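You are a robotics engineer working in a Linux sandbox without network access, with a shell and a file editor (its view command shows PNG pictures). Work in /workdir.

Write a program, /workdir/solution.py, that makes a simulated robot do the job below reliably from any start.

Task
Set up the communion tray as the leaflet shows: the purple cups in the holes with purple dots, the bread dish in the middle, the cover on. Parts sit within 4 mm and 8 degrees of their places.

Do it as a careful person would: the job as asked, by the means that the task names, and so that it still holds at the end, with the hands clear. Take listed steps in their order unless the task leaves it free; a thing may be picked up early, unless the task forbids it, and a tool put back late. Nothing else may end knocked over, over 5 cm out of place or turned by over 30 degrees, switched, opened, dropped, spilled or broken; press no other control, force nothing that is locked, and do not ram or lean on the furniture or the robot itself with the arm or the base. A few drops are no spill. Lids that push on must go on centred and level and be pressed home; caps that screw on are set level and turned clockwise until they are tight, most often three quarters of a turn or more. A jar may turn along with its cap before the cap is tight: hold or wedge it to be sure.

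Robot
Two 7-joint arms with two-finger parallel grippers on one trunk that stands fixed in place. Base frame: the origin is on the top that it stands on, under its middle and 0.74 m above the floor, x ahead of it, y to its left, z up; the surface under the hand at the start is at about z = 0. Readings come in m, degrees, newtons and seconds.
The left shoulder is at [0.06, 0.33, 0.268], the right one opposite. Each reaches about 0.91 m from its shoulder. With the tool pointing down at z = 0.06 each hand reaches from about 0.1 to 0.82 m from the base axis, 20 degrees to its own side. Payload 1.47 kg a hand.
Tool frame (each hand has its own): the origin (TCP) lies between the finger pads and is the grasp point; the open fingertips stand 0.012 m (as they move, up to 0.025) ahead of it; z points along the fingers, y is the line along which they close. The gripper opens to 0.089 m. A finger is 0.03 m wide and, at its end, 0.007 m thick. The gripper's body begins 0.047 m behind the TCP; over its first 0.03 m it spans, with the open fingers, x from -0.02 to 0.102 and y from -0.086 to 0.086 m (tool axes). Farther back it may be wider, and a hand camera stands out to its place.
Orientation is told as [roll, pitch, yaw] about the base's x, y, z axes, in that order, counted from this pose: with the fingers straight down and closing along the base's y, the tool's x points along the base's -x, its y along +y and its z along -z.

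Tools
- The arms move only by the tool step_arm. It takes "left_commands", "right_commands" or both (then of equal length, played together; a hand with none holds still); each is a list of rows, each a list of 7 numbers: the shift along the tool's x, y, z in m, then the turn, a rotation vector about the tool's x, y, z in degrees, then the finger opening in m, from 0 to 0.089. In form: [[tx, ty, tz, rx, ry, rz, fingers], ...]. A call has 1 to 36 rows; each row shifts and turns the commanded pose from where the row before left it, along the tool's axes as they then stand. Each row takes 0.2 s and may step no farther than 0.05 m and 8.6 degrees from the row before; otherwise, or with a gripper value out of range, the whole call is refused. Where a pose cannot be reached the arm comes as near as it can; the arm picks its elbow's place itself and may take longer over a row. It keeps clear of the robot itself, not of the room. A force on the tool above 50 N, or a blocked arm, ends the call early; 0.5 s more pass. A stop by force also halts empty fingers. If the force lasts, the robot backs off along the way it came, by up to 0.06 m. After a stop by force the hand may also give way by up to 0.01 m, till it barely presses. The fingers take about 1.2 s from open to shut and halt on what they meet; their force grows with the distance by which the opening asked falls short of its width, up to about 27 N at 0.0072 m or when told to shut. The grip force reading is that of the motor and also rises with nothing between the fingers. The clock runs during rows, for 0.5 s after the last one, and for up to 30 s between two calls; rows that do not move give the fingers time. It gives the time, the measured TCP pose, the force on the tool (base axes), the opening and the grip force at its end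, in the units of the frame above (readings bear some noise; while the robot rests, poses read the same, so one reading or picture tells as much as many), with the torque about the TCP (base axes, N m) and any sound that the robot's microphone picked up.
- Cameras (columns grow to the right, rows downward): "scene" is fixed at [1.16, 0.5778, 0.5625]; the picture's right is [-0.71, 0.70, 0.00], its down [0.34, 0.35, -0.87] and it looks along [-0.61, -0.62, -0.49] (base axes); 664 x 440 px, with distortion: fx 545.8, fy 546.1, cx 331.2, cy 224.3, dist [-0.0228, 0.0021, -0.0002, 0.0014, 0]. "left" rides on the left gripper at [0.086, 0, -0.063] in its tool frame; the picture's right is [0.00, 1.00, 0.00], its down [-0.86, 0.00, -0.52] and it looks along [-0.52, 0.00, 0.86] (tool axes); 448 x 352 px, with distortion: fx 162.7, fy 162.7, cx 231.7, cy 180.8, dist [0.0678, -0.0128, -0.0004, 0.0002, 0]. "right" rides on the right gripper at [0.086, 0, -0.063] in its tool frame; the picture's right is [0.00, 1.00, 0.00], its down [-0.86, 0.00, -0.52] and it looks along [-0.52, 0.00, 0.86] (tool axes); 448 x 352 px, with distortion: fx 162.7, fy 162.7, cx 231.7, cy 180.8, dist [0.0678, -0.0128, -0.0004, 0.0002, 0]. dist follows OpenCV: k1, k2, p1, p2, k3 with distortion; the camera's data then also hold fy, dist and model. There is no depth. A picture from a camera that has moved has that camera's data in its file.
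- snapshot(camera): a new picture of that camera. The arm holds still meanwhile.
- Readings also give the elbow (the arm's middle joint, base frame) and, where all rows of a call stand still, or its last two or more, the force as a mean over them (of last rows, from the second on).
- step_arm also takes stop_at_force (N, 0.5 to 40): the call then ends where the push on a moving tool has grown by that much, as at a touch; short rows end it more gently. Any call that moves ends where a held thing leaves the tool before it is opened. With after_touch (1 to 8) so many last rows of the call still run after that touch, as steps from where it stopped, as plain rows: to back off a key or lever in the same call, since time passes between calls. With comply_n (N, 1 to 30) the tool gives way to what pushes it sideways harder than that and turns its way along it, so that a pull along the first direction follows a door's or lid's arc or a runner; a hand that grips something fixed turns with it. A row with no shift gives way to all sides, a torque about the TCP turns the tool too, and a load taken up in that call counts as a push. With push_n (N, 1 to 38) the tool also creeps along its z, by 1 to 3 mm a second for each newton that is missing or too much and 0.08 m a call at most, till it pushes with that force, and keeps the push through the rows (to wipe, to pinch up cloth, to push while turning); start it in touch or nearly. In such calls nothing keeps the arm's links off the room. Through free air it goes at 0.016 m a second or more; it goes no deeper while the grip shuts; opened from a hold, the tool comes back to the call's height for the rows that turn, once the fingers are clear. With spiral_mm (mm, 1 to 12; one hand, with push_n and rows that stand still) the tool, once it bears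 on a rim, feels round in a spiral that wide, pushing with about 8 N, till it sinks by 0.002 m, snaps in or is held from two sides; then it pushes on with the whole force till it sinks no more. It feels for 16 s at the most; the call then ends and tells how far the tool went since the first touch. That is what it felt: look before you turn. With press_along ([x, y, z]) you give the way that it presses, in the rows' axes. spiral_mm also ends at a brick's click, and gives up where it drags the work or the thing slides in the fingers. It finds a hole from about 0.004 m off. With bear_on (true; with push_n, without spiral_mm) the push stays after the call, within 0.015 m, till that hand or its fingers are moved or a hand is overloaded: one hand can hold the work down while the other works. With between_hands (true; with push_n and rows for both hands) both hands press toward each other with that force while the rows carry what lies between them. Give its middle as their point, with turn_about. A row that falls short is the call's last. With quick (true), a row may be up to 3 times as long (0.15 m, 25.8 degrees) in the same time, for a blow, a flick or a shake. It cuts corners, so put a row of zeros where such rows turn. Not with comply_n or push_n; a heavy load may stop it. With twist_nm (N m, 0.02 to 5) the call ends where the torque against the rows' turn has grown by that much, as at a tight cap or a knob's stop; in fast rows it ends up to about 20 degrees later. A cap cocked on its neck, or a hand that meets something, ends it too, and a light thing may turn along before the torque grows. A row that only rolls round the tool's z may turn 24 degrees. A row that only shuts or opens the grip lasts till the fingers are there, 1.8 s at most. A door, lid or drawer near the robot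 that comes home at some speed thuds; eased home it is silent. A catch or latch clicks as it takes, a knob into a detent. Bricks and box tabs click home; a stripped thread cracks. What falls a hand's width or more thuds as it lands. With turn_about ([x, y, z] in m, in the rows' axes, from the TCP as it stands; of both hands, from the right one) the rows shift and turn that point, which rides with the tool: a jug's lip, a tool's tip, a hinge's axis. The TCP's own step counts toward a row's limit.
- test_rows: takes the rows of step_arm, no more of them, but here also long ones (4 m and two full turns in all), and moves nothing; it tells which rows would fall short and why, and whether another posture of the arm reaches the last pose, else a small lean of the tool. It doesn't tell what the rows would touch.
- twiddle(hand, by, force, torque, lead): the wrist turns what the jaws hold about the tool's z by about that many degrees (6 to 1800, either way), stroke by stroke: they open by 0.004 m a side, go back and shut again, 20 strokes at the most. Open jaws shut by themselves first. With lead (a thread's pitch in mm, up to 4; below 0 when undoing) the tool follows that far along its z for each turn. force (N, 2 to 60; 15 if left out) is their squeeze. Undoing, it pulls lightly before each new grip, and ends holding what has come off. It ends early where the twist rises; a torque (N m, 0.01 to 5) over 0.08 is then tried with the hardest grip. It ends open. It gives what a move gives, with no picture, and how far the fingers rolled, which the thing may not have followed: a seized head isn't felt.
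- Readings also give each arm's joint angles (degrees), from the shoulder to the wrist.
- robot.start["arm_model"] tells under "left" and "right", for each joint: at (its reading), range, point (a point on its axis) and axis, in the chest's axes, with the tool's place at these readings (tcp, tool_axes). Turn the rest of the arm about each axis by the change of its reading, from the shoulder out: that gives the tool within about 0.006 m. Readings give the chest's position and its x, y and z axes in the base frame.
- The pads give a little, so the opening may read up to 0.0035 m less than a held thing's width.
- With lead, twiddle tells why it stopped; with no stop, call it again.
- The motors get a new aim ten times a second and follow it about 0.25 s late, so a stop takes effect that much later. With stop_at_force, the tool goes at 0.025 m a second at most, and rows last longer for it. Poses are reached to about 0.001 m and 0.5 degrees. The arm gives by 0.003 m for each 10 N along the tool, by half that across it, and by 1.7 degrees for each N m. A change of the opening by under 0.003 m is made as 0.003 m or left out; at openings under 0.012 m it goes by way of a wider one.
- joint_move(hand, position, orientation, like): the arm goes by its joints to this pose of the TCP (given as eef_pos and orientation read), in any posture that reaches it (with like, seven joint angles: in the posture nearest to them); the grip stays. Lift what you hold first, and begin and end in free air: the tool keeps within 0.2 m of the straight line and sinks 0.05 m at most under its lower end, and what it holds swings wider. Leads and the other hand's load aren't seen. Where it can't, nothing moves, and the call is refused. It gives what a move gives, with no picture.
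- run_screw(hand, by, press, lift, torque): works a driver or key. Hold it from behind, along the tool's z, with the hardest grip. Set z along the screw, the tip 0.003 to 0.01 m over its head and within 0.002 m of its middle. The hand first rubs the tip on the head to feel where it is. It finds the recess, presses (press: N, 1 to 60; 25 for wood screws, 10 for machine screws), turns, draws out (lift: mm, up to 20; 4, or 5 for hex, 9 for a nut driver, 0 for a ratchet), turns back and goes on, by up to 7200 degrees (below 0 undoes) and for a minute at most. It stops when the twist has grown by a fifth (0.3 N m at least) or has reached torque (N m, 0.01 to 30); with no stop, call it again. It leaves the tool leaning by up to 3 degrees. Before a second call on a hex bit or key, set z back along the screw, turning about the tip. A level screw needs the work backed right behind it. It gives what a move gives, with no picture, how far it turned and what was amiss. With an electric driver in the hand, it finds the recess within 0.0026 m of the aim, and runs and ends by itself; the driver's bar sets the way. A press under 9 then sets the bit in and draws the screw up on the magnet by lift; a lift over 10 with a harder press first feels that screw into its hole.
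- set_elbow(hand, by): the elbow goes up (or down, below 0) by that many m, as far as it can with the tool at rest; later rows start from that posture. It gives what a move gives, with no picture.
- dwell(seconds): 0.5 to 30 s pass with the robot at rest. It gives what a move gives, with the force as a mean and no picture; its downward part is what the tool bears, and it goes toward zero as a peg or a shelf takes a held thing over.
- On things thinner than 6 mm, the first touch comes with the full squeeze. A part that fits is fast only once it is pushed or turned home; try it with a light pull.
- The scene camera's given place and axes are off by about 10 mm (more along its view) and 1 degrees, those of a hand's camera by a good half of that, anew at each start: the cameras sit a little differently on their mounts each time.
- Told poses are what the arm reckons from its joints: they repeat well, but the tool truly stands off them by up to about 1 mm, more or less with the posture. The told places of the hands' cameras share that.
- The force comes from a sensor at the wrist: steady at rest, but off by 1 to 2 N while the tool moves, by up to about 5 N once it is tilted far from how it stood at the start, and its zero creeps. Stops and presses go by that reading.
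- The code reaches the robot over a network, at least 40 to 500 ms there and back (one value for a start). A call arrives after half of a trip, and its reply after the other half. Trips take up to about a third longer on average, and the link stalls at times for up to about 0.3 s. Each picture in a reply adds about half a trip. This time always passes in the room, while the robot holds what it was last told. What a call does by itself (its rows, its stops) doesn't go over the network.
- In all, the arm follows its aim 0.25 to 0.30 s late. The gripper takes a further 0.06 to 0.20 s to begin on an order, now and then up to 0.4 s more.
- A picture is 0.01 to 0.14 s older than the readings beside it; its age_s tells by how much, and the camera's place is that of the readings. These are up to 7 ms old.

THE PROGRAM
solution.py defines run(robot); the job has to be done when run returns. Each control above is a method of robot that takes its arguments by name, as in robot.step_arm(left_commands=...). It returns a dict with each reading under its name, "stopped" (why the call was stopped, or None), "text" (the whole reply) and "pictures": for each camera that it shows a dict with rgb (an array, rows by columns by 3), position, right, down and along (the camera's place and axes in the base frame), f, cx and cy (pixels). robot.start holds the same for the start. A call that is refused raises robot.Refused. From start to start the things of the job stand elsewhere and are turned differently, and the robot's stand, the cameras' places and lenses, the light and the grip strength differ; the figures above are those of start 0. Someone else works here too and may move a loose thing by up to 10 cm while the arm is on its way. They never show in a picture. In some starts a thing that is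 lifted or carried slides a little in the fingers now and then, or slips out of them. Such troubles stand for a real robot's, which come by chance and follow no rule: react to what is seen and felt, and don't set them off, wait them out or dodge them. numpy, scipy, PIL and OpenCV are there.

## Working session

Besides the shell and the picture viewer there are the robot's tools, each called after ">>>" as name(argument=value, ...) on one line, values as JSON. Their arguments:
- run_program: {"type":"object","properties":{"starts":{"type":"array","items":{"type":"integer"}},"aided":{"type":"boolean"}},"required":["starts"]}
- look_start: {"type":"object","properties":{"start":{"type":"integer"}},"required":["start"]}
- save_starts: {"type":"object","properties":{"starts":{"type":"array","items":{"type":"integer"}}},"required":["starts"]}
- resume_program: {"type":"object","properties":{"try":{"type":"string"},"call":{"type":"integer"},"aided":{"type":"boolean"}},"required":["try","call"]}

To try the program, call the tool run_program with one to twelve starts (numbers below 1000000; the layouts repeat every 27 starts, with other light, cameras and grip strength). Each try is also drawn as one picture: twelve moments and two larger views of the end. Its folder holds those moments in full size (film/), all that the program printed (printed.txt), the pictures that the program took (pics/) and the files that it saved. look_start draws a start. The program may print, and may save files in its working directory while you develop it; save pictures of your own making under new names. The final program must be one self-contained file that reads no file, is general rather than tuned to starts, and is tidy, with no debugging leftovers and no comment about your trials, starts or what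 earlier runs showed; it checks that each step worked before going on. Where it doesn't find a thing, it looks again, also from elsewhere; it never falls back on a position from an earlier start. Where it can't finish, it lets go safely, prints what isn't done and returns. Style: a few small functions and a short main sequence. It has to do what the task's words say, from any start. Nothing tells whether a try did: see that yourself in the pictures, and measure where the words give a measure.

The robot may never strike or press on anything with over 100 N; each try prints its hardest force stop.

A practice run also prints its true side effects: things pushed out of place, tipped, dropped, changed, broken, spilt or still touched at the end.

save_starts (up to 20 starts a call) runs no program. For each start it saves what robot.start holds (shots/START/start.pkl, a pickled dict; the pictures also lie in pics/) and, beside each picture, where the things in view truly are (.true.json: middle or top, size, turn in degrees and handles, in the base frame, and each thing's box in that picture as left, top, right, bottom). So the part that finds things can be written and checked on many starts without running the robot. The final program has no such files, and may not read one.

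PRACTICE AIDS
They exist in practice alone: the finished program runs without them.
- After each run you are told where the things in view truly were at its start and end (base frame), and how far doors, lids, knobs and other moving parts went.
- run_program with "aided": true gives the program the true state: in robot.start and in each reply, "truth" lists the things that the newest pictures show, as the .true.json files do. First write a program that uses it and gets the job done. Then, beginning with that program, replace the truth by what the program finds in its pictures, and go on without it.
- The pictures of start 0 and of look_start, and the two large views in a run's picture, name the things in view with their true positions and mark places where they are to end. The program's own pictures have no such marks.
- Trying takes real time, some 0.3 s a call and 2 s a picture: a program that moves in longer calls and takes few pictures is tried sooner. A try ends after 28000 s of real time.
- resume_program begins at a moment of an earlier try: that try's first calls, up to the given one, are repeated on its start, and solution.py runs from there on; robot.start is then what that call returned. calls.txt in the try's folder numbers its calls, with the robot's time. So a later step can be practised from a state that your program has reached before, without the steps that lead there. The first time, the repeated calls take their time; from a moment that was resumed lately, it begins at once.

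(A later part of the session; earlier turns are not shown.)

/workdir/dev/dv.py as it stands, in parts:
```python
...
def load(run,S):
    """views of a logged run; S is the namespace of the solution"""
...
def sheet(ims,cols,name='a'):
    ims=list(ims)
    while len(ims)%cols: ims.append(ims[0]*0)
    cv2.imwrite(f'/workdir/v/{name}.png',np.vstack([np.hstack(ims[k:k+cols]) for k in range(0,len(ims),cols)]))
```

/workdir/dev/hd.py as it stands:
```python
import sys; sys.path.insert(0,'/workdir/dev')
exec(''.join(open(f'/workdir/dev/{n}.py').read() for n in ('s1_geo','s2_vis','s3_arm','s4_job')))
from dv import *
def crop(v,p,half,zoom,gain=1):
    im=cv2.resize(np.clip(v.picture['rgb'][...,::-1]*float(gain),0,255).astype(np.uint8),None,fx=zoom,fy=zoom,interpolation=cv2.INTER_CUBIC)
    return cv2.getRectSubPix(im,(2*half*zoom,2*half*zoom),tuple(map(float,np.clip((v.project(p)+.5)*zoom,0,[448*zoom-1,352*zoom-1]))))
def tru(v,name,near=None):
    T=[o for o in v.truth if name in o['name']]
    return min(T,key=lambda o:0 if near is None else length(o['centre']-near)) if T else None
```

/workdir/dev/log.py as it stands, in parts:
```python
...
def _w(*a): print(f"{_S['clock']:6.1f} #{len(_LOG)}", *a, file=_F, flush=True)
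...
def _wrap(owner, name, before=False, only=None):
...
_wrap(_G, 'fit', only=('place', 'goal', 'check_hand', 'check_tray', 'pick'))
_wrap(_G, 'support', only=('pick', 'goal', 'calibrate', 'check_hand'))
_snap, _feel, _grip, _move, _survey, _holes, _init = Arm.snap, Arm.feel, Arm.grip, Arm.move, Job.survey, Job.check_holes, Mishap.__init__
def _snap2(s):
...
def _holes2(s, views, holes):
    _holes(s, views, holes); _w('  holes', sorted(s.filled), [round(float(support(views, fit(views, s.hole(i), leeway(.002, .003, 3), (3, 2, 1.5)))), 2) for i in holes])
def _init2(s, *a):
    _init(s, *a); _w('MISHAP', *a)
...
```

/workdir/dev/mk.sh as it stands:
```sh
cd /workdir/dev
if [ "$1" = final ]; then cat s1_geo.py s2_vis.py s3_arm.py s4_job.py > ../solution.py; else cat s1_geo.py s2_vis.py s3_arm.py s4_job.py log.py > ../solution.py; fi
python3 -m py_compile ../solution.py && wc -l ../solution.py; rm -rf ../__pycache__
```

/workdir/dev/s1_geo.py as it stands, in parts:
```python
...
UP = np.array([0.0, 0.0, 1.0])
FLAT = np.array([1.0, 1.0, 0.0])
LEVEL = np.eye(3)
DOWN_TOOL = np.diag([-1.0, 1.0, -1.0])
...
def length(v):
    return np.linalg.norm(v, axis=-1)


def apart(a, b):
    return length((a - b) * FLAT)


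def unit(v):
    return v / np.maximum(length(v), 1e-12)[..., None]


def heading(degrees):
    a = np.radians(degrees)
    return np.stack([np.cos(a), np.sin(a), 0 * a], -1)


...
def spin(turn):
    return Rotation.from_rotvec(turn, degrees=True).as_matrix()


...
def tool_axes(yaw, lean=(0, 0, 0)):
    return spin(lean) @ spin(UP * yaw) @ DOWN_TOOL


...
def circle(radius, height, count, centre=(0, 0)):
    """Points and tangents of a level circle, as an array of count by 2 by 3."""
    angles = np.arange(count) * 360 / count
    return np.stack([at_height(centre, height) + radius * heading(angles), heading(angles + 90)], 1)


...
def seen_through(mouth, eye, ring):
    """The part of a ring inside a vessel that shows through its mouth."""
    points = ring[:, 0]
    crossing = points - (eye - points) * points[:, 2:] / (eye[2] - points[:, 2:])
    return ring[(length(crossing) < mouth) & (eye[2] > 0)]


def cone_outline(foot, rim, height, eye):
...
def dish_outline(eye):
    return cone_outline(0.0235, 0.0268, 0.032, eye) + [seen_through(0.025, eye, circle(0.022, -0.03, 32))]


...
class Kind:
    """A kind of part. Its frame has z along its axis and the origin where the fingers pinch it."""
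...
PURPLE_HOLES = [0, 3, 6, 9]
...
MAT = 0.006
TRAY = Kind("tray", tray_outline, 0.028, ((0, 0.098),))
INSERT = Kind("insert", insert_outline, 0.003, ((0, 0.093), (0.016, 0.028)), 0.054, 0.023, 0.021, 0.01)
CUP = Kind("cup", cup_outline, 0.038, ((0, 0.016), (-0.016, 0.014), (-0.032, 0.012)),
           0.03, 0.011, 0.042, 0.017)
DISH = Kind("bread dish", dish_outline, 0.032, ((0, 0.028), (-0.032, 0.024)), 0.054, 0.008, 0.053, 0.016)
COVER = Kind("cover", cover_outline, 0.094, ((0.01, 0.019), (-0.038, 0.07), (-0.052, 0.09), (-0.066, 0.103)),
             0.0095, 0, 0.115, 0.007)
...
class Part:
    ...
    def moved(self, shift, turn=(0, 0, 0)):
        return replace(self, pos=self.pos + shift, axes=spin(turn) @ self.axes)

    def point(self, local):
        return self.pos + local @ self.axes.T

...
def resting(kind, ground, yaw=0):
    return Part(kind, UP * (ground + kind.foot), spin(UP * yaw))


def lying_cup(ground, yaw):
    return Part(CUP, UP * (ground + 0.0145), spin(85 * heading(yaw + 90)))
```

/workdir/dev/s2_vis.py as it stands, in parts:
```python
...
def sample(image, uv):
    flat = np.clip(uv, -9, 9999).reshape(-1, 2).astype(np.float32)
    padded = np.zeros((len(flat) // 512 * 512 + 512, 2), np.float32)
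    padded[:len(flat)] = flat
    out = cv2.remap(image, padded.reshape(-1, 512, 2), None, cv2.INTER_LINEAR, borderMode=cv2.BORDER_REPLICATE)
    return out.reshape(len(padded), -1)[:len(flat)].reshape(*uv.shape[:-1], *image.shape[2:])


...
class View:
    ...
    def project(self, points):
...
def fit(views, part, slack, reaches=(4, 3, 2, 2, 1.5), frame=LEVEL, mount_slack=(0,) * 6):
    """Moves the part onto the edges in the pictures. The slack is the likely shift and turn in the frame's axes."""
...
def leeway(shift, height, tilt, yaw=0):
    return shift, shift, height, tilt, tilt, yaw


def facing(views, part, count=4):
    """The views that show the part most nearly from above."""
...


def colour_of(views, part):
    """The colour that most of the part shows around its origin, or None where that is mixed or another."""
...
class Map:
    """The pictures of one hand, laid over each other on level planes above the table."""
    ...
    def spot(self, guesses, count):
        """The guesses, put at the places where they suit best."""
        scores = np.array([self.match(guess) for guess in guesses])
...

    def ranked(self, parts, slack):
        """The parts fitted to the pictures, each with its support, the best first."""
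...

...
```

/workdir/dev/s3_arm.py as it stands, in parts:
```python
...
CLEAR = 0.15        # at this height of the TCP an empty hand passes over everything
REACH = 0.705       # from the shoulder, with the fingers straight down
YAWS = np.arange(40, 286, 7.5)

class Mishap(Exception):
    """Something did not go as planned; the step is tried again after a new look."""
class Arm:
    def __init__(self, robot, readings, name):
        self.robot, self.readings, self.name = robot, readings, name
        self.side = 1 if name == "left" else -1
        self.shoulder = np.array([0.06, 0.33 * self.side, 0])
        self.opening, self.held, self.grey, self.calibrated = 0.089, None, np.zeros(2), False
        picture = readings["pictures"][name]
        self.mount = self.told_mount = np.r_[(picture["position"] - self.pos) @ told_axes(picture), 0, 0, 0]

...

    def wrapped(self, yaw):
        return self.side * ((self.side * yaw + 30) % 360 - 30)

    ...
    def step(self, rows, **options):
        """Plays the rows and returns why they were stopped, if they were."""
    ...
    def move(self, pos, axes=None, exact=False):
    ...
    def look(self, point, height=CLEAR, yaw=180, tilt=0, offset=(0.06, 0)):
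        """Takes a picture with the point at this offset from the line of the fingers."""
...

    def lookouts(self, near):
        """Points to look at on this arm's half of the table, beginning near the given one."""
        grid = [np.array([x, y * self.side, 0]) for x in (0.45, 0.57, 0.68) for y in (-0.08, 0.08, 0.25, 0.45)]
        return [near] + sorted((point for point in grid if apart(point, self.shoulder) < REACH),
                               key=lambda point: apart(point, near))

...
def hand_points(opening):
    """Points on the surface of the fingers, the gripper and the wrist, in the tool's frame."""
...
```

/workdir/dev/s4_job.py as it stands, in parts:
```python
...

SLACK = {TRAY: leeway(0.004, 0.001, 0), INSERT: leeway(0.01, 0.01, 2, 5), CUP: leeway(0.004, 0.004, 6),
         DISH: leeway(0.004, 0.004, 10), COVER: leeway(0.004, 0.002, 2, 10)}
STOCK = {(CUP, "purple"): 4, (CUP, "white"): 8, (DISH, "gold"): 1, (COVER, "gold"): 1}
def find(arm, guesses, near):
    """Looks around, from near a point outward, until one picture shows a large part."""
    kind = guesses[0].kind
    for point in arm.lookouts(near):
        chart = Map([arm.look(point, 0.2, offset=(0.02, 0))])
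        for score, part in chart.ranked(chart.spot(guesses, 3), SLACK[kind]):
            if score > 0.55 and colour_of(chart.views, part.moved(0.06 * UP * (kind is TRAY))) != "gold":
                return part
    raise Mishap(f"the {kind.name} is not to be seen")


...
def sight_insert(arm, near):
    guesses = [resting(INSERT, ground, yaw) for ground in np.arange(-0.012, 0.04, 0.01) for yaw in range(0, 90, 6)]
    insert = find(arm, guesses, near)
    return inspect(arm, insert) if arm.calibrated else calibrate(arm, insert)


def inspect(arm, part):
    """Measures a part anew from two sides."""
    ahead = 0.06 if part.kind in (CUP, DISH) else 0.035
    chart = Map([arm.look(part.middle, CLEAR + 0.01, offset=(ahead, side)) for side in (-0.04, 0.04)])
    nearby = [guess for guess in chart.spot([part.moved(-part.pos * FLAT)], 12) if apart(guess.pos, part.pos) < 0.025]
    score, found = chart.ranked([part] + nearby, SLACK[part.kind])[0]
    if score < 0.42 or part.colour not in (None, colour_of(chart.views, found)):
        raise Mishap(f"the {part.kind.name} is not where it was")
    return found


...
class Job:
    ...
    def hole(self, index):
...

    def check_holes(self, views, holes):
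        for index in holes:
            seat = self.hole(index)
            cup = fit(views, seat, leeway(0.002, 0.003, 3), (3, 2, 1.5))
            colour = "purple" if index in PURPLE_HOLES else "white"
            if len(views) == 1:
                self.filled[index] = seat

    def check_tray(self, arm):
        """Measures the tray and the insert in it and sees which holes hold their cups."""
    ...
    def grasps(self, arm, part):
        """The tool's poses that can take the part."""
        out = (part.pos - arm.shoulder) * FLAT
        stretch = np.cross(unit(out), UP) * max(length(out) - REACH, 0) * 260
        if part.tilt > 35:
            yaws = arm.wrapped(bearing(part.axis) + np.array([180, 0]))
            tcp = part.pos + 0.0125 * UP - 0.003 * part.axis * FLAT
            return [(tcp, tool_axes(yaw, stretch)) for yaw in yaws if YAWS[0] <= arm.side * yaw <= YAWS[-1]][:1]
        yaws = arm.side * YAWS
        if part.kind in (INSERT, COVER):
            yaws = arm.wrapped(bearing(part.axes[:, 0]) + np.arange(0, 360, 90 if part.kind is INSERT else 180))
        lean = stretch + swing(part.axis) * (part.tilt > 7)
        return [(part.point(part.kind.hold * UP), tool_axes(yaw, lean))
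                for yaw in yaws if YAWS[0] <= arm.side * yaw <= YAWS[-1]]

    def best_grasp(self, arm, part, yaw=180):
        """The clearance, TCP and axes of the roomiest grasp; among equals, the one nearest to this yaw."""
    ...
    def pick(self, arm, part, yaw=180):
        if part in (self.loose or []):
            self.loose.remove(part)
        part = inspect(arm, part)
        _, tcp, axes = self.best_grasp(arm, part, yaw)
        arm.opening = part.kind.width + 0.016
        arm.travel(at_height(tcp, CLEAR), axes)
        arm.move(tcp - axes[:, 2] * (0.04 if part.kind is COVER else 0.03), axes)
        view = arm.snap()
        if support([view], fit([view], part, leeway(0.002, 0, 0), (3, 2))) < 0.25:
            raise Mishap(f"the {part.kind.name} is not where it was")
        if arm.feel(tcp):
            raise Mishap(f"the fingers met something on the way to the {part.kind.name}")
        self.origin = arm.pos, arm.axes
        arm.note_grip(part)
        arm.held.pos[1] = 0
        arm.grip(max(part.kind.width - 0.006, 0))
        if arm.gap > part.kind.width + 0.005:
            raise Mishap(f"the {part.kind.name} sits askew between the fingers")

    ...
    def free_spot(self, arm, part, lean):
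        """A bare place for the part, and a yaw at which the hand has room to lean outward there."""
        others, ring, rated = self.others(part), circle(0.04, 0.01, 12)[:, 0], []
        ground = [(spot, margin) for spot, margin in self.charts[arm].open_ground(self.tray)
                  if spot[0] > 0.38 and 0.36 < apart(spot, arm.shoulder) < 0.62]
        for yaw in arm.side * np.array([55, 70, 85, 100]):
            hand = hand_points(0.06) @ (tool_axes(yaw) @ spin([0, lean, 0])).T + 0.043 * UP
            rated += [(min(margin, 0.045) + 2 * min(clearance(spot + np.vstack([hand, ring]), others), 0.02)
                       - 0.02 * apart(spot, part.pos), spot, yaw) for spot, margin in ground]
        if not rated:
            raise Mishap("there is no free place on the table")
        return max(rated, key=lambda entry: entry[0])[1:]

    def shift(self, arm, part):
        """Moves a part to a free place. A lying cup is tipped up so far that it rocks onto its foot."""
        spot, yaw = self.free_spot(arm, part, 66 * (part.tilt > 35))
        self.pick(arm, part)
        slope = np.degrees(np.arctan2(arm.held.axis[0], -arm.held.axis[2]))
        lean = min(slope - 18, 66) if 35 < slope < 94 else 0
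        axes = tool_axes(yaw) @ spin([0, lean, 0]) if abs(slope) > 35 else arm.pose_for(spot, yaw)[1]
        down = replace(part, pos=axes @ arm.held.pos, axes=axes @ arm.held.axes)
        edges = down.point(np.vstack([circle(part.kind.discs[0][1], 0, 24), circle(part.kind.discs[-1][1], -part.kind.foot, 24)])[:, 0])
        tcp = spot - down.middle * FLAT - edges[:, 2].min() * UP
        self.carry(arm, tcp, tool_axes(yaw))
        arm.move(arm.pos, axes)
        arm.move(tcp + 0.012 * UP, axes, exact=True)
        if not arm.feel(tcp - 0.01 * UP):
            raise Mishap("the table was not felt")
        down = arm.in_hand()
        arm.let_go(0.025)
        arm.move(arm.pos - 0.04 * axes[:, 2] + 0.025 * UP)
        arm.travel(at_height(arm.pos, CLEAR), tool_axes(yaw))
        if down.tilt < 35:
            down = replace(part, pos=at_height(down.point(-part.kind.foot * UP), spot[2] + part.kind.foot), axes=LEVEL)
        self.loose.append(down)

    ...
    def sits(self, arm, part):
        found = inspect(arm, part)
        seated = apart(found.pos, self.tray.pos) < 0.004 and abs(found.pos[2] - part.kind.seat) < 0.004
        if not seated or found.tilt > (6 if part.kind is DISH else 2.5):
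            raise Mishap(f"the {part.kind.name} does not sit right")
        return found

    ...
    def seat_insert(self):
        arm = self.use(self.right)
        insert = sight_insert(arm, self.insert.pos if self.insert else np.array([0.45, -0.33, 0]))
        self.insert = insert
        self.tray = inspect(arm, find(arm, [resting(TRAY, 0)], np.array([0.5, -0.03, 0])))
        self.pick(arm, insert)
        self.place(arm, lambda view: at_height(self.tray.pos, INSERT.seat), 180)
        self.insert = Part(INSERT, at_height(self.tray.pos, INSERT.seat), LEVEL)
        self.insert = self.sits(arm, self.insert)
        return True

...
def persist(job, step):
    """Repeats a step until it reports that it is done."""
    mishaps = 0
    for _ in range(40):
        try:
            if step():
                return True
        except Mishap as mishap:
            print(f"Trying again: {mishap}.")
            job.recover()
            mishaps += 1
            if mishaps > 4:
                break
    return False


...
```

```bash
cd /workdir/dev; python3 - <<'E'
def sub(f,*pairs):
    s=open(f).read()
    for a,b in zip(pairs[::2],pairs[1::2]):
        assert s.count(a)==1,(f,a,s.count(a))
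        s=s.replace(a,b)
    open(f,'w').write(s)
open('ed.py','w').write('''def sub(f,*pairs):
    f='/workdir/dev/'+f; s=open(f).read()
    for a,b in zip(pairs[::2],pairs[1::2]):
        assert s.count(a)==1,(f,a,s.count(a))
        s=s.replace(a,b)
    open(f,'w').write(s)
''')
sub('s1_geo.py',
"cone_outline(0.0235, 0.0268, 0.032, eye) + [seen_through(0.025, eye, circle(0.022, -0.03, 32))]",
"cone_outline(0.0217, 0.0267, 0.032, eye) + [seen_through(0.026, eye, circle(0.0215, -0.03, 32))]",
'''DISH = Kind(''','''RIM = replace(CUP, outline=lambda eye: [circle(0.015, 0, 40)])
DISH = Kind(''')
sub('s3_arm.py',
'''REACH = 0.705       # from the shoulder, with the fingers straight down
''','',
"np.array([0.06, 0.33 * self.side, 0])","np.array([0.06, 0.33 * self.side, 0.268])",
'''    def wrapped(self, yaw):''','''    def reaches(self, tcp, axes):
        """Whether the wrist stays well within the arm's length at this pose of the tool."""
        way = (tcp - 0.247 * axes[:, 2] - self.shoulder) @ axes
        return np.hypot(way[2], length(way[:2]) - 0.076) < 0.63

    def wrapped(self, yaw):''',
'''        return [near] + sorted((point for point in grid if apart(point, self.shoulder) < REACH),
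                               key=lambda point: apart(point, near))''',
'''        return [near] + sorted((point for point in grid if self.reaches(point, DOWN_TOOL)),
                               key=lambda point: apart(point, near))''')
sub('s4_job.py',
'''SLACK = {TRAY: leeway(0.004, 0.001, 0), INSERT: leeway(0.01, 0.01, 2, 5), CUP: leeway(0.004, 0.004, 6),
         DISH: leeway(0.004, 0.004, 10), COVER: leeway(0.004, 0.002, 2, 10)}''',
'''SLACK = {TRAY: leeway(0.004, 0.001, 0), INSERT: leeway(0.01, 0.01, 2, 5), CUP: leeway(0.004, 0.003, 1.5, 10),
         DISH: leeway(0.004, 0.004, 25), COVER: leeway(0.004, 0.002, 2, 10)}''',
'''            if score > 0.55 and colour_of(chart.views, part.moved(0.06 * UP * (kind is TRAY))) != "gold":''',
'''            if score > 0.55 and colour_of(chart.views, part.moved(0.085 * heading(0))) != "gold":''',
'''def inspect(arm, part):
    """Measures a part anew from two sides."""
    ahead = 0.06 if part.kind in (CUP, DISH) else 0.035
    chart = Map([arm.look(part.middle, CLEAR + 0.01, offset=(ahead, side)) for side in (-0.04, 0.04)])
''','''def two_views(arm, part):
    ahead = 0.06 if part.kind in (CUP, DISH) else 0.035
    return [arm.look(part.middle, CLEAR + 0.01, offset=(ahead, side)) for side in (-0.04, 0.04)]


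def inspect(views, part):
    """Measures a part anew in pictures of the place where it should be."""
    chart = Map(views)
''',
"return inspect(arm, insert) if","return inspect(two_views(arm, insert), insert) if",
'''        for index in holes:
            seat = self.hole(index)
            cup = fit(views, seat, leeway(0.002, 0.003, 3), (3, 2, 1.5))
            colour = "purple" if index in PURPLE_HOLES else "white"
            if len(views) == 1:
                self.filled[index] = seat
''','''        for index in holes:
            seat = self.hole(index)
            slanted = [view for view in views if apart(view.eye, seat.pos) > 0.04]
            rim = fit(slanted, replace(seat, kind=RIM), leeway(0.0015, 0.001, 0), (2, 1.5))
            self.filled.pop(index, None)
            if support(slanted, rim) > 0.38 and colour_of(slanted, rim) in (None, seat.colour):
                self.filled[index] = seat
''',
'''        out = (part.pos - arm.shoulder) * FLAT
        stretch = np.cross(unit(out), UP) * max(length(out) - REACH, 0) * 260
''','''        leans = np.outer(range(0, 31, 3), np.cross(unit((part.pos - arm.shoulder) * FLAT), UP))
        stretch = next((lean for lean in leans if arm.reaches(part.pos, tool_axes(0, lean))), leans[-1])
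''',
'''        part = inspect(arm, part)
        _, tcp, axes = self.best_grasp(arm, part, yaw)
''','''        views = two_views(arm, part)
        part = inspect(views, part)
        _, tcp, axes = self.best_grasp(arm, part, yaw)
''',
'''        if support([view], fit([view], part, leeway(0.002, 0, 0), (3, 2))) < 0.25:
            raise Mishap(f"the {part.kind.name} is not where it was")
''','''        seen = fit([*views, view], fit([view], part, leeway(0.002, 0.002, 0), (4, 3)), SLACK[part.kind], (3, 2, 1.5))
        if support([view], seen) < 0.3 or support(views, seen) < 0.3:
            raise Mishap(f"the {part.kind.name} is not where it was")
        tcp, part = tcp + seen.pos - part.pos, seen
        arm.move(tcp - axes[:, 2] * (0.04 if part.kind is COVER else 0.028), axes)
''',
'''                  if spot[0] > 0.38 and 0.36 < apart(spot, arm.shoulder) < 0.62]''',
'''                  if spot[0] > 0.38 and apart(spot, arm.shoulder) > 0.36]''',
'''            hand = hand_points(0.06) @ (tool_axes(yaw) @ spin([0, lean, 0])).T + 0.043 * UP
''','''            axes = tool_axes(yaw) @ spin([0, lean, 0])
            hand = hand_points(0.06) @ axes.T + 0.043 * UP
''',
'''spot, yaw) for spot, margin in ground]''','''spot, yaw) for spot, margin in ground if arm.reaches(spot + 0.03 * heading(0), axes)]''',
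"found = inspect(arm, part)","found = inspect(two_views(arm, part), part)",
'''        self.tray = inspect(arm, find(arm, [resting(TRAY, 0)], np.array([0.5, -0.03, 0])))
''','''        tray = find(arm, [resting(TRAY, 0)], np.array([0.5, -0.03, 0]))
        self.tray = inspect(two_views(arm, tray), tray)
''',
'''    mishaps = 0
    for _ in range(40):
        try:
            if step():
                return True
''','''    mishaps = 0
    for _ in range(40):
        try:
            if step():
                return True
            mishaps = 0
''')
s=open('log.py').read()
a=s.index("    _holes(s, views, holes);"); b=s.index("def _init2")
s=s[:a]+"""    _holes(s, views, holes); _w('  holes', sorted(s.filled), _S.pop('sup', None))
_sup = support
def support(views, part):
    r = _sup(views, part)
    if part.kind is RIM: _S.setdefault('sup', []).append(f'{r:.2f}{(colour_of(views, part) or "-")[0]}')
    elif _sys._getframe(1).f_code.co_name in ('pick', 'goal', 'place'): _w('    support', round(r, 2))
    return r
"""+s[b:]
s=s.replace("_wrap(_G, 'support', only=('pick', 'goal', 'calibrate', 'check_hand'))\n","")
open('log.py','w').write(s)
E
sh mk.sh
```

```text
1025 ../solution.py
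```

>>> run_program(starts=[0,13,19,1], aided=true)

```text
start 0: the program ran to its end; ended at 600 s after 485 calls; force stops 0; side effects: none; picture: runs/012_start0/film.png
truly, at the start (base frame, m): communion tray middle [0.52, -0.025, 0.014], turned 172.0 degrees; cup insert middle [0.442, -0.394, 0.015], turned -49.0 degrees; communion cup middle [0.668, -0.259, 0.025], turned 90.0 degrees; communion cup middle [0.668, -0.192, 0.025], turned 90.0 degrees; communion cup middle [0.677, -0.345, 0.025], turned 89.0 degrees; communion cup middle [0.604, -0.325, 0.025], turned 90.0 degrees; communion cup middle [0.604, -0.192, 0.025], turned 90.0 degrees; communion cup middle [0.604, -0.259, 0.025], turned 90.0 degrees; communion cup middle [0.654, 0.314, 0.025], turned -92.0 degrees; communion cup middle [0.665, 0.138, 0.025], turned 90.0 degrees; communion cup middle [0.731, 0.223, 0.012], turned 84.0 degrees; communion cup middle [0.601, 0.138, 0.025], turned 90.0 degrees; communion cup middle [0.601, 0.205, 0.025], turned 90.0 degrees; communion cup middle [0.601, 0.271, 0.025], turned 90.0 degrees; bread dish middle [0.669, -0.439, 0.02], turned -75.0 degrees; tray cover middle [0.462, 0.238, 0.058], turned 90.0 degrees
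truly, at the end (base frame, m): communion tray middle [0.521, -0.025, 0.014], turned 172.0 degrees; tray cover middle [0.523, -0.026, 0.073], turned 90.0 degrees; drain board middle [0.528, -0.292, 0.003], turned 90.0 degrees; drain board middle [0.525, 0.238, 0.003], turned 90.0 degrees
Trying again: the cup is not where it was.
The tray is set up.

start 13: the program ran to its end; ended at 673 s after 517 calls; force stops 0; side effects: none; picture: runs/012_start13/film.png
truly, at the start (base frame, m): communion tray middle [0.467, -0.009, 0.014], turned 90.0 degrees; cup insert middle [0.434, -0.327, 0.015], turned 80.0 degrees; communion cup middle [0.733, -0.217, 0.012], turned -79.0 degrees; communion cup middle [0.659, -0.336, 0.025], turned -28.0 degrees; communion cup middle [0.729, -0.402, 0.012], turned 64.0 degrees; communion cup middle [0.601, -0.331, 0.025], turned 90.0 degrees; communion cup middle [0.601, -0.198, 0.025], turned 90.0 degrees; communion cup middle [0.601, -0.265, 0.025], turned 90.0 degrees; communion cup middle [0.721, 0.328, 0.013], turned 100.0 degrees; communion cup middle [0.681, 0.36, 0.025], turned 176.0 degrees; communion cup middle [0.675, 0.2, 0.025], turned -68.0 degrees; communion cup middle [0.614, 0.164, 0.025], turned 96.0 degrees; communion cup middle [0.608, 0.23, 0.025], turned 96.0 degrees; communion cup middle [0.598, 0.328, 0.025], turned -48.0 degrees; bread dish middle [0.671, -0.463, 0.016], turned -6.0 degrees; tray cover middle [0.441, 0.284, 0.058], turned 5.0 degrees
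truly, at the end (base frame, m): communion tray middle [0.467, -0.009, 0.014], turned 90.0 degrees; tray cover middle [0.468, -0.009, 0.073], turned -90.0 degrees; drain board middle [0.525, -0.298, 0.003], turned 90.0 degrees; drain board middle [0.529, 0.255, 0.003], turned 96.0 degrees
Trying again: no gold bread dish is to be seen.
The tray is set up.

start 19: the program ran to its end; ended at 687 s after 555 calls; force stops 0; side effects: none; picture: runs/012_start19/film.png
truly, at the start (base frame, m): communion tray middle [0.546, -0.032, 0.014], turned 79.0 degrees; cup insert middle [0.421, -0.387, 0.015], turned -96.0 degrees; communion cup middle [0.507, -0.233, 0.025], turned -180.0 degrees; communion cup middle [0.665, -0.198, 0.025], turned 90.0 degrees; communion cup middle [0.599, -0.46, 0.013], turned 32.0 degrees; communion cup middle [0.569, -0.339, 0.025], turned 9.0 degrees; communion cup middle [0.601, -0.198, 0.025], turned 90.0 degrees; communion cup middle [0.601, -0.265, 0.025], turned 90.0 degrees; communion cup middle [0.665, 0.271, 0.025], turned 90.0 degrees; communion cup middle [0.592, 0.149, 0.025], turned -124.0 degrees; communion cup middle [0.665, 0.205, 0.025], turned 90.0 degrees; communion cup middle [0.671, 0.351, 0.025], turned 122.0 degrees; communion cup middle [0.611, 0.227, 0.025], turned 165.0 degrees; communion cup middle [0.604, 0.312, 0.025], turned 153.0 degrees; bread dish middle [0.636, -0.446, 0.02], turned -167.0 degrees; tray cover middle [0.44, 0.233, 0.058], turned -175.0 degrees
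truly, at the end (base frame, m): communion tray middle [0.547, -0.032, 0.014], turned 79.0 degrees; tray cover middle [0.548, -0.033, 0.073], turned 90.0 degrees; drain board middle [0.525, -0.298, 0.003], turned 90.0 degrees; drain board middle [0.525, 0.238, 0.003], turned 90.0 degrees
Trying again: the cup is not between the fingers.
Trying again: no gold bread dish is to be seen.
The tray is set up.

start 1: the program ran to its end; ended at 926 s after 678 calls; force stops 0; side effects: none; picture: runs/012_start1/film.png
truly, at the start (base frame, m): communion tray middle [0.529, -0.011, 0.014], turned 99.0 degrees; cup insert middle [0.463, -0.298, 0.015], turned 90.0 degrees; communion cup middle [0.665, -0.265, 0.025], turned 90.0 degrees; communion cup middle [0.689, -0.195, 0.025], turned -161.0 degrees; communion cup middle [0.61, -0.33, 0.025], turned 66.0 degrees; communion cup middle [0.529, -0.463, 0.013], turned -9.0 degrees; communion cup middle [0.601, -0.198, 0.025], turned 90.0 degrees; communion cup middle [0.601, -0.265, 0.025], turned 90.0 degrees; communion cup middle [0.666, 0.287, 0.025], turned 89.0 degrees; communion cup middle [0.64, 0.148, 0.025], turned 29.0 degrees; communion cup middle [0.662, 0.353, 0.025], turned -157.0 degrees; communion cup middle [0.669, 0.215, 0.025], turned -32.0 degrees; communion cup middle [0.601, 0.222, 0.025], turned 89.0 degrees; communion cup middle [0.602, 0.288, 0.025], turned 89.0 degrees; bread dish middle [0.644, -0.426, 0.022], turned -61.0 degrees; tray cover middle [0.426, 0.34, 0.057], turned 75.0 degrees
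truly, at the end (base frame, m): communion tray middle [0.529, -0.01, 0.014], turned 99.0 degrees; cup insert middle [0.53, -0.01, 0.027], turned 90.0 degrees; communion cup middle [0.46, -0.011, 0.023], turned 89.0 degrees; communion cup middle [0.494, -0.073, 0.023], turned -142.0 degrees; communion cup middle [0.468, -0.045, 0.023], turned 68.0 degrees; communion cup middle [0.53, -0.081, 0.023], turned 149.0 degrees; communion cup middle [0.565, -0.072, 0.023], turned 99.0 degrees; communion cup middle [0.591, -0.045, 0.023], turned 87.0 degrees; communion cup middle [0.6, -0.01, 0.023], turned 52.0 degrees; communion cup middle [0.564, 0.051, 0.023], turned 29.0 degrees; communion cup middle [0.469, 0.026, 0.023], turned -159.0 degrees; communion cup middle [0.529, 0.059, 0.023], turned -31.0 degrees; communion cup middle [0.495, 0.05, 0.023], turned 95.0 degrees; communion cup middle [0.591, 0.024, 0.023], turned 94.0 degrees; bread dish middle [0.644, -0.426, 0.022], turned -61.0 degrees; tray cover middle [0.426, 0.34, 0.057], turned 75.0 degrees
Trying again: no purple cup is to be seen.
Trying again: the cup is not where it was.
Trying again: no gold bread dish is to be seen.
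Trying again: no gold bread dish is to be seen.
Trying again: the bread dish is not where it was.
Trying again: no gold bread dish is to be seen.
Trying again: no gold bread dish is to be seen.
Not done: the bread dish in the middle; the cover on
```

```bash
cd /workdir; for s in 0 13 19 1; do echo == $s; grep -B7 'MISHAP' runs/012_start$s/log.txt | grep -v 'goal\.\|holes' | cut -c1-160 | awk '/MISHAP no /{print; next} {print}' | tail -42; done | head -130
```

```text
== 0
           <white cup [0.6002 0.274  0.0234] t1 b-0 d[-0.8  3.  -1.6] t0 y90.0>
 143.5 #162 pick [ left <purple cup [0.6011 0.1382 0.0225] t2 b0 d[ 0.1  0.2 -2.5] t0 y90.0> 179.452]
 147.8 #168   inspect.ranked [] -> [[0.830 <purple cup [0.6014 0.1381 0.0214] t3 b0 d[ 0.4  0.1 -3.6] t0 y90.0>]]
 147.8 #168   pick.best_grasp [left] -> [0.015 [0.6011 0.1396 0.0513] M]
 150.2 #172   pick.fit [[v171]] -> <purple cup [0.6015 0.1394 0.0202] t3 b0 FALSE>
 150.2 #172   pick.fit [[v164 v167 v171]] -> <purple cup [0.6009 0.1392 0.0192] t3 b0 FALSE>
 150.2 #172     support 0.04
 150.2 #172 MISHAP the cup is not where it was
== 13
 525.4 #521 place [ right  -240.217]
 530.2 #526   place.fit [[v525] M] -> <white cup [ 0.4079 -0.0446  0.0733] t1 b2 d[-1.1  0.4 -1.7] t3 y104.0>
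 530.2 #526     support 0.45
 534.3 #529   feel True [-0.8  0.6  6.6] z 0.0501
 535.7 #530   grip 0.043 0.0432 0.1 [2.0, 0.0, 1.3]
 536.9 #533 MISHAP no gold bread dish is to be seen
== 19
 430.9 #473   pick.fit [[v472]] -> <white cup [ 0.6002 -0.4584  0.0117] t85 b-65 d[-0.8  0.6 -1.3] t82 y31.0>
 430.9 #473   pick.fit [[v465 v468 v472]] -> <white cup [ 0.5999 -0.4581  0.0113] t85 b-65 d[-1.1  0.9 -1.7] t82 y31.0>
 430.9 #473     support 0.72
 430.9 #473     support 0.81
 433.9 #475   feel False [ 0.4 -0.1 -0.8] z 0.0247
 436.0 #476   grip 0.024 0.0307 22.0 [0.1, -0.3, 0.5]
 441.6 #478   STOP stopped in row 19 (right hand): the held thing left the tool; the commanded pose is now the measured one
 441.6 #478 MISHAP the cup is not between the fingers
--
 549.5 #582 place [ right  -118.191]
 554.7 #587   place.fit [[v586] M] -> <white cup [ 0.6104 -0.0663  0.0677] t1 b-3 d[-0.6 -0.3 -2.3] t2 y-170.0>
 554.7 #587     support 0.46
 558.8 #590   feel True [0.6 0.2 6.9] z 0.0564
 560.1 #591   grip 0.043 0.0432 0.1 [0.1, -0.3, 0.2]
 561.4 #594 MISHAP no gold bread dish is to be seen
== 1
 282.0 #279 MISHAP no purple cup is to be seen
--
 374.4 #372 pick [ right <white cup [ 0.6003 -0.198   0.0265] t3 b-1 d[-0.7 -0.   1.5] t0 y90.0> -209.336]
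 379.6 #378   inspect.ranked [] -> [[0.908 <white cup [ 0.6012 -0.1976  0.0291] t2 b-1 d[0.2 0.4 4.1] t0 y90.0>]]
 379.6 #378   pick.best_grasp [right] -> [0.014 [ 0.6012 -0.1988  0.0591] M]
 383.1 #382   pick.fit [[v381]] -> <white cup [ 0.6001 -0.1983  0.0292] t2 b-1 FALSE>
 383.1 #382   pick.fit [[v374 v377 v381]] -> <white cup [ 0.6011 -0.1976  0.0294] t3 b-1 FALSE>
 383.1 #382     support 0.0
 383.1 #382 MISHAP the cup is not where it was
--
 641.4 #640 place [ right  -240.494]
 646.0 #645   place.fit [[v644] M] -> <white cup [ 0.4687 -0.0435  0.0668] t3 b1 d[-0.3  0.5 -0.2] t1 y68.0>
 646.0 #645     support 0.41
 650.5 #648   feel True [0.1 0.3 8.3] z 0.0568
 652.0 #649   grip 0.043 0.0432 0.1 [0.1, -0.2, 0.0]
 653.5 #652 MISHAP no gold bread dish is to be seen
 653.5 #652 recover []
 704.2 #710   find.ranked [] -> [[0.809 < tray [ 0.53   -0.0106  0.0118] t0 b0 d[ 1.  -0.6 -2.2] t0 y99.0>]]
 713.7 #719   check_tray.fit [[v712 v715 v718]] -> < tray [ 0.5301 -0.0107  0.0118] t0 b0 d[ 1.1 -0.7 -2.2] t0 y99.0>
 713.7 #719 survey
           <gold cover [0.4274 0.3389 0.0527] t1 b84 d[ 1.4 -1.   0.7] t3 y75.0>
 713.7 #719 MISHAP no gold bread dish is to be seen
--
 784.3 #788   check_tray.fit [[v780 v783 v787]] -> < tray [ 0.5299 -0.0104  0.012 ] t0 b0 d[ 0.9 -0.4 -2. ] t0 y99.0>
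 784.3 #788 survey
           <gold bread dish [ 0.6436 -0.4257  0.0213] t3 b-0 d[-0.4  0.3 -0.7] t0 y-61.0>
           <gold cover [0.4292 0.3396 0.0513] t1 b86 d[ 3.2 -0.3 -0.7] t3 y75.0>
 789.0 #789 pick [ right <gold bread dish [ 0.6436 -0.4257  0.0213] t3 b-0 d[-0.4  0.3 -0.7] t0 y-61.0>]
 792.1 #795   inspect.ranked [] -> [[0.943 <gold bread dish [ 0.6437 -0.426   0.0222] t1 b-0 d[-0.3 -0.   0.2] t0 y-61.0>]]
 792.1 #795 MISHAP the bread dish is not where it was
 792.1 #795 recover []
 843.6 #853   find.ranked [] -> [[0.800 < tray [ 0.5302 -0.0105  0.0122] t0 b0 d[ 1.2 -0.5 -1.8] t0 y99.0>]]
 852.5 #862   check_tray.fit [[v855 v858 v861]] -> < tray [ 0.53   -0.0105  0.0122] t0 b0 d[ 1.  -0.5 -1.8] t0 y99.0>
 852.5 #862 survey
           <gold cover [0.4276 0.3384 0.0532] t0 b87 d[ 1.6 -1.6  1.2] t3 y75.0>
 852.5 #862 MISHAP no gold bread dish is to be seen
 852.5 #862 recover []
 912.8 #921   find.ranked [] -> [[0.815 < tray [ 0.5301 -0.0103  0.0123] t0 b0 d[ 1.1 -0.3 -1.7] t0 y99.0>]]
 922.0 #930   check_tray.fit [[v923 v926 v929]] -> < tray [ 0.5303 -0.0106  0.0123] t0 b0 d[ 1.3 -0.6 -1.7] t0 y99.0>
 922.0 #930 survey
           <gold cover [0.4273 0.3388 0.0524] t1 b82 d[ 1.2 -1.1  0.4] t3 y75.0>
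 922.0 #930 MISHAP no gold bread dish is to be seen
```

```bash
cd /workdir; cat > dev/u7.py <<'E'
exec(open('/workdir/dev/hd.py').read())
ims=[]
for run,name,at,lo,hi in (('012_start1','dish',(.644,-.426,.022),785,796),('012_start1','dish',(.644,-.426,.022),67,100),('012_start13','dish',(.671,-.463,.016),67,100),('012_start19','dish',(.636,-.446,.02),67,100),('012_start1','n cup',(.529,-.463,.013),67,100)):
    V,arms,T=load(run,globals())
    K=DISH if name=='dish' else CUP
    p=Part(K,np.array(at)+.016*UP*(K is DISH),LEVEL)
    for v in facing([v for v in V if lo<v.call<hi and v.arm.name=='right'],p,2):
        pts=p.point(np.vstack([circle(0.004,-d,8)[:,0] for d in (0,.004,.008)]))
        uv=v.project(pts)
        print(run,v.call,'grey',v.arm.grey,'hue',np.median(sample(v.hue,uv),0)-v.arm.grey,'rgb',np.median(sample(v.picture['rgb'],uv),0))
        ims.append(crop(v,np.array(at),44,4))
sheet(ims,5)
E
python3 dev/u7.py
```

```text
012_start1 794 grey [ 0.0817 -0.1421] hue [ 0.1645 -0.7151] rgb [210.5 162.5  64. ]
012_start1 791 grey [ 0.0817 -0.1421] hue [-0.0659 -0.4599] rgb [255.  252.  134.5]
012_start1 98 grey [ 0.0817 -0.1421] hue [ 0.2738 -0.9894] rgb [71.5 48.5 11. ]
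012_start13 95 grey [ 0.0881 -0.1228] hue [ 0.1818 -0.7336] rgb [154. 116.  44.]
012_start13 80 grey [ 0.0881 -0.1228] hue [ 0.2817 -0.9584] rgb [64.5 43.  10. ]
012_start19 92 grey [ 0.0292 -0.0992] hue [ 0.167  -0.7162] rgb [185.5 150.   63. ]
012_start19 95 grey [ 0.0292 -0.0992] hue [ 0.261  -0.9254] rgb [75.  53.  14.5]
012_start1 69 grey [ 0.0817 -0.1421] hue [-0.4103 -0.1298] rgb [ 87. 123.  93.]
```

View /workdir/v/a.png

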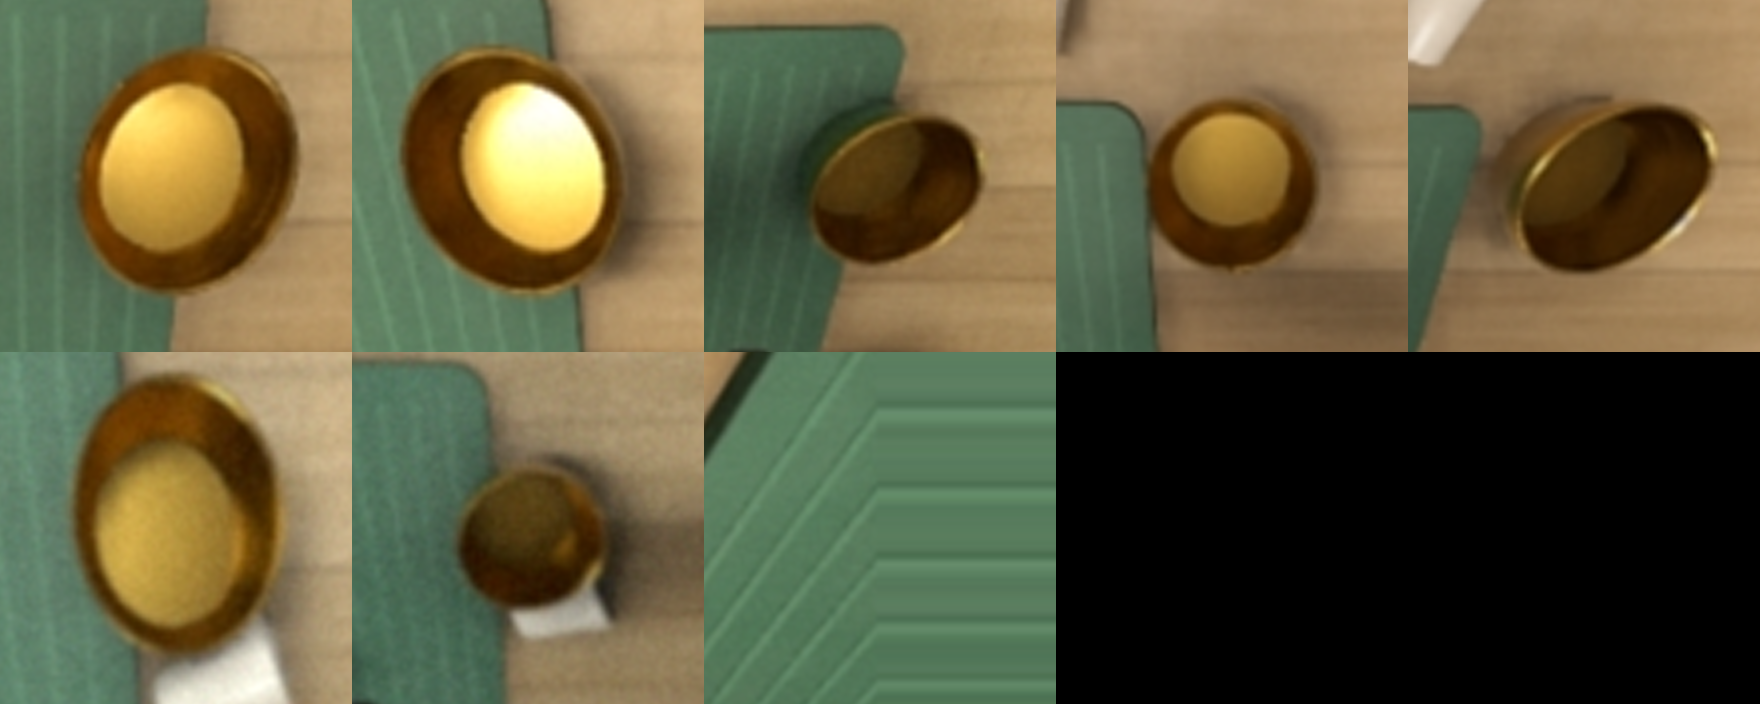

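```bash
cd /workdir; cat >> dev/hd.py <<'E'
def surveys(run):
    V,arms,T=load(run,globals()); G=[]
    for v in V:
        if abs(v.tcp[2]-.18)<.008:
            if G and G[-1][-1].arm is v.arm and v.call-G[-1][-1].call<8: G[-1].append(v)
            else: G.append([v])
    return [g for g in G if len(g)>=8]
def truths(g):
    T=[]
    for v in g:
        for o in v.truth:
            if any(k in o['name'] for k in('n cup','dish','cover')) and not any(o['name']==q['name'] and length(np.subtract(o['centre'],q['centre']))<.005 for q in T): T.append(o)
    return T
def centre(p): return p.point(UP*{'cup':-.019,'bread dish':-.016,'tray':-.014,'insert':.0065,'cover':-.042}[p.kind.name])
E
cat > dev/u8.py <<'E'
exec(open('/workdir/dev/hd.py').read())
for run in ('012_start1','012_start13','012_start19'):
    g=surveys(run)[0]; ch=Map(g); print(run,[v.call for v in g])
    for o in truths(g):
        if 'dish' in o['name'] or o['tilt']>40:
            c=np.array(o['centre'])
            K=DISH if 'dish' in o['name'] else CUP
            guesses=[resting(DISH,MAT/2)] if K is DISH else [lying_cup(MAT / 3, yaw) for yaw in range(0, 360, 15)]
            sp=ch.spot(guesses,60); idx=[i for i,p in enumerate(sp) if apart(p.middle,c)<.015]
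            print('  ',o['name'],c,'rank',idx,[(round(s,2),colour_of(facing(g,p,2),p),((centre(p)-c)*1000).round(1)) for s,p in ch.ranked([sp[i] for i in idx],SLACK[K])])
E
python3 dev/u8.py
```

```text
012_start1 [89, 92, 95, 98, 101, 104, 107, 110, 113]
   communion cup [ 0.529 -0.463  0.013] rank [0, 2] [(np.float64(0.79), 'purple', array([-0.9, -0.5,  0.2])), (np.float64(0.43), 'purple', array([0. , 0.7, 1.4]))]
   bread dish [ 0.644 -0.426  0.022] rank [0] [(np.float64(0.84), None, array([-0.5,  0.5,  0.3]))]
012_start13 [71, 74, 77, 80, 83, 86, 89, 92, 95]
   communion cup [ 0.733 -0.217  0.012] rank [0, 2, 36, 51] [(np.float64(0.84), 'purple', array([-0.9, -0.7,  0.6])), (np.float64(0.54), 'purple', array([-1.9,  0.9, -0.5])), (np.float64(0.29), 'purple', array([5.5, 9.7, 1.4])), (np.float64(0.19), 'purple', array([ 6.1, -8.2,  5.8]))]
   communion cup [ 0.729 -0.402  0.012] rank [1, 3, 25] [(np.float64(0.7), 'white', array([-1.1,  0.2,  0.9])), (np.float64(0.52), 'white', array([-2.3,  0.9,  0.3])), (np.float64(0.37), 'white', array([-14.2,   1.6,   1.4]))]
   communion cup [0.721 0.328 0.013] rank [] []
   bread dish [ 0.671 -0.463  0.016] rank [0] [(np.float64(0.85), None, array([-0.9,  0.1,  0.8]))]
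012_start19 [71, 74, 77, 80, 83, 86, 89, 92, 95]
   communion cup [ 0.599 -0.46   0.013] rank [3, 9] [(np.float64(0.41), 'white', array([-0.7,  1.3,  0.2])), (np.float64(0.29), 'white', array([-1.8,  3.2, -2.3]))]
   bread dish [ 0.636 -0.446  0.02 ] rank [0] [(np.float64(0.76), 'gold', array([-1.2,  0.5, -2.3]))]
```

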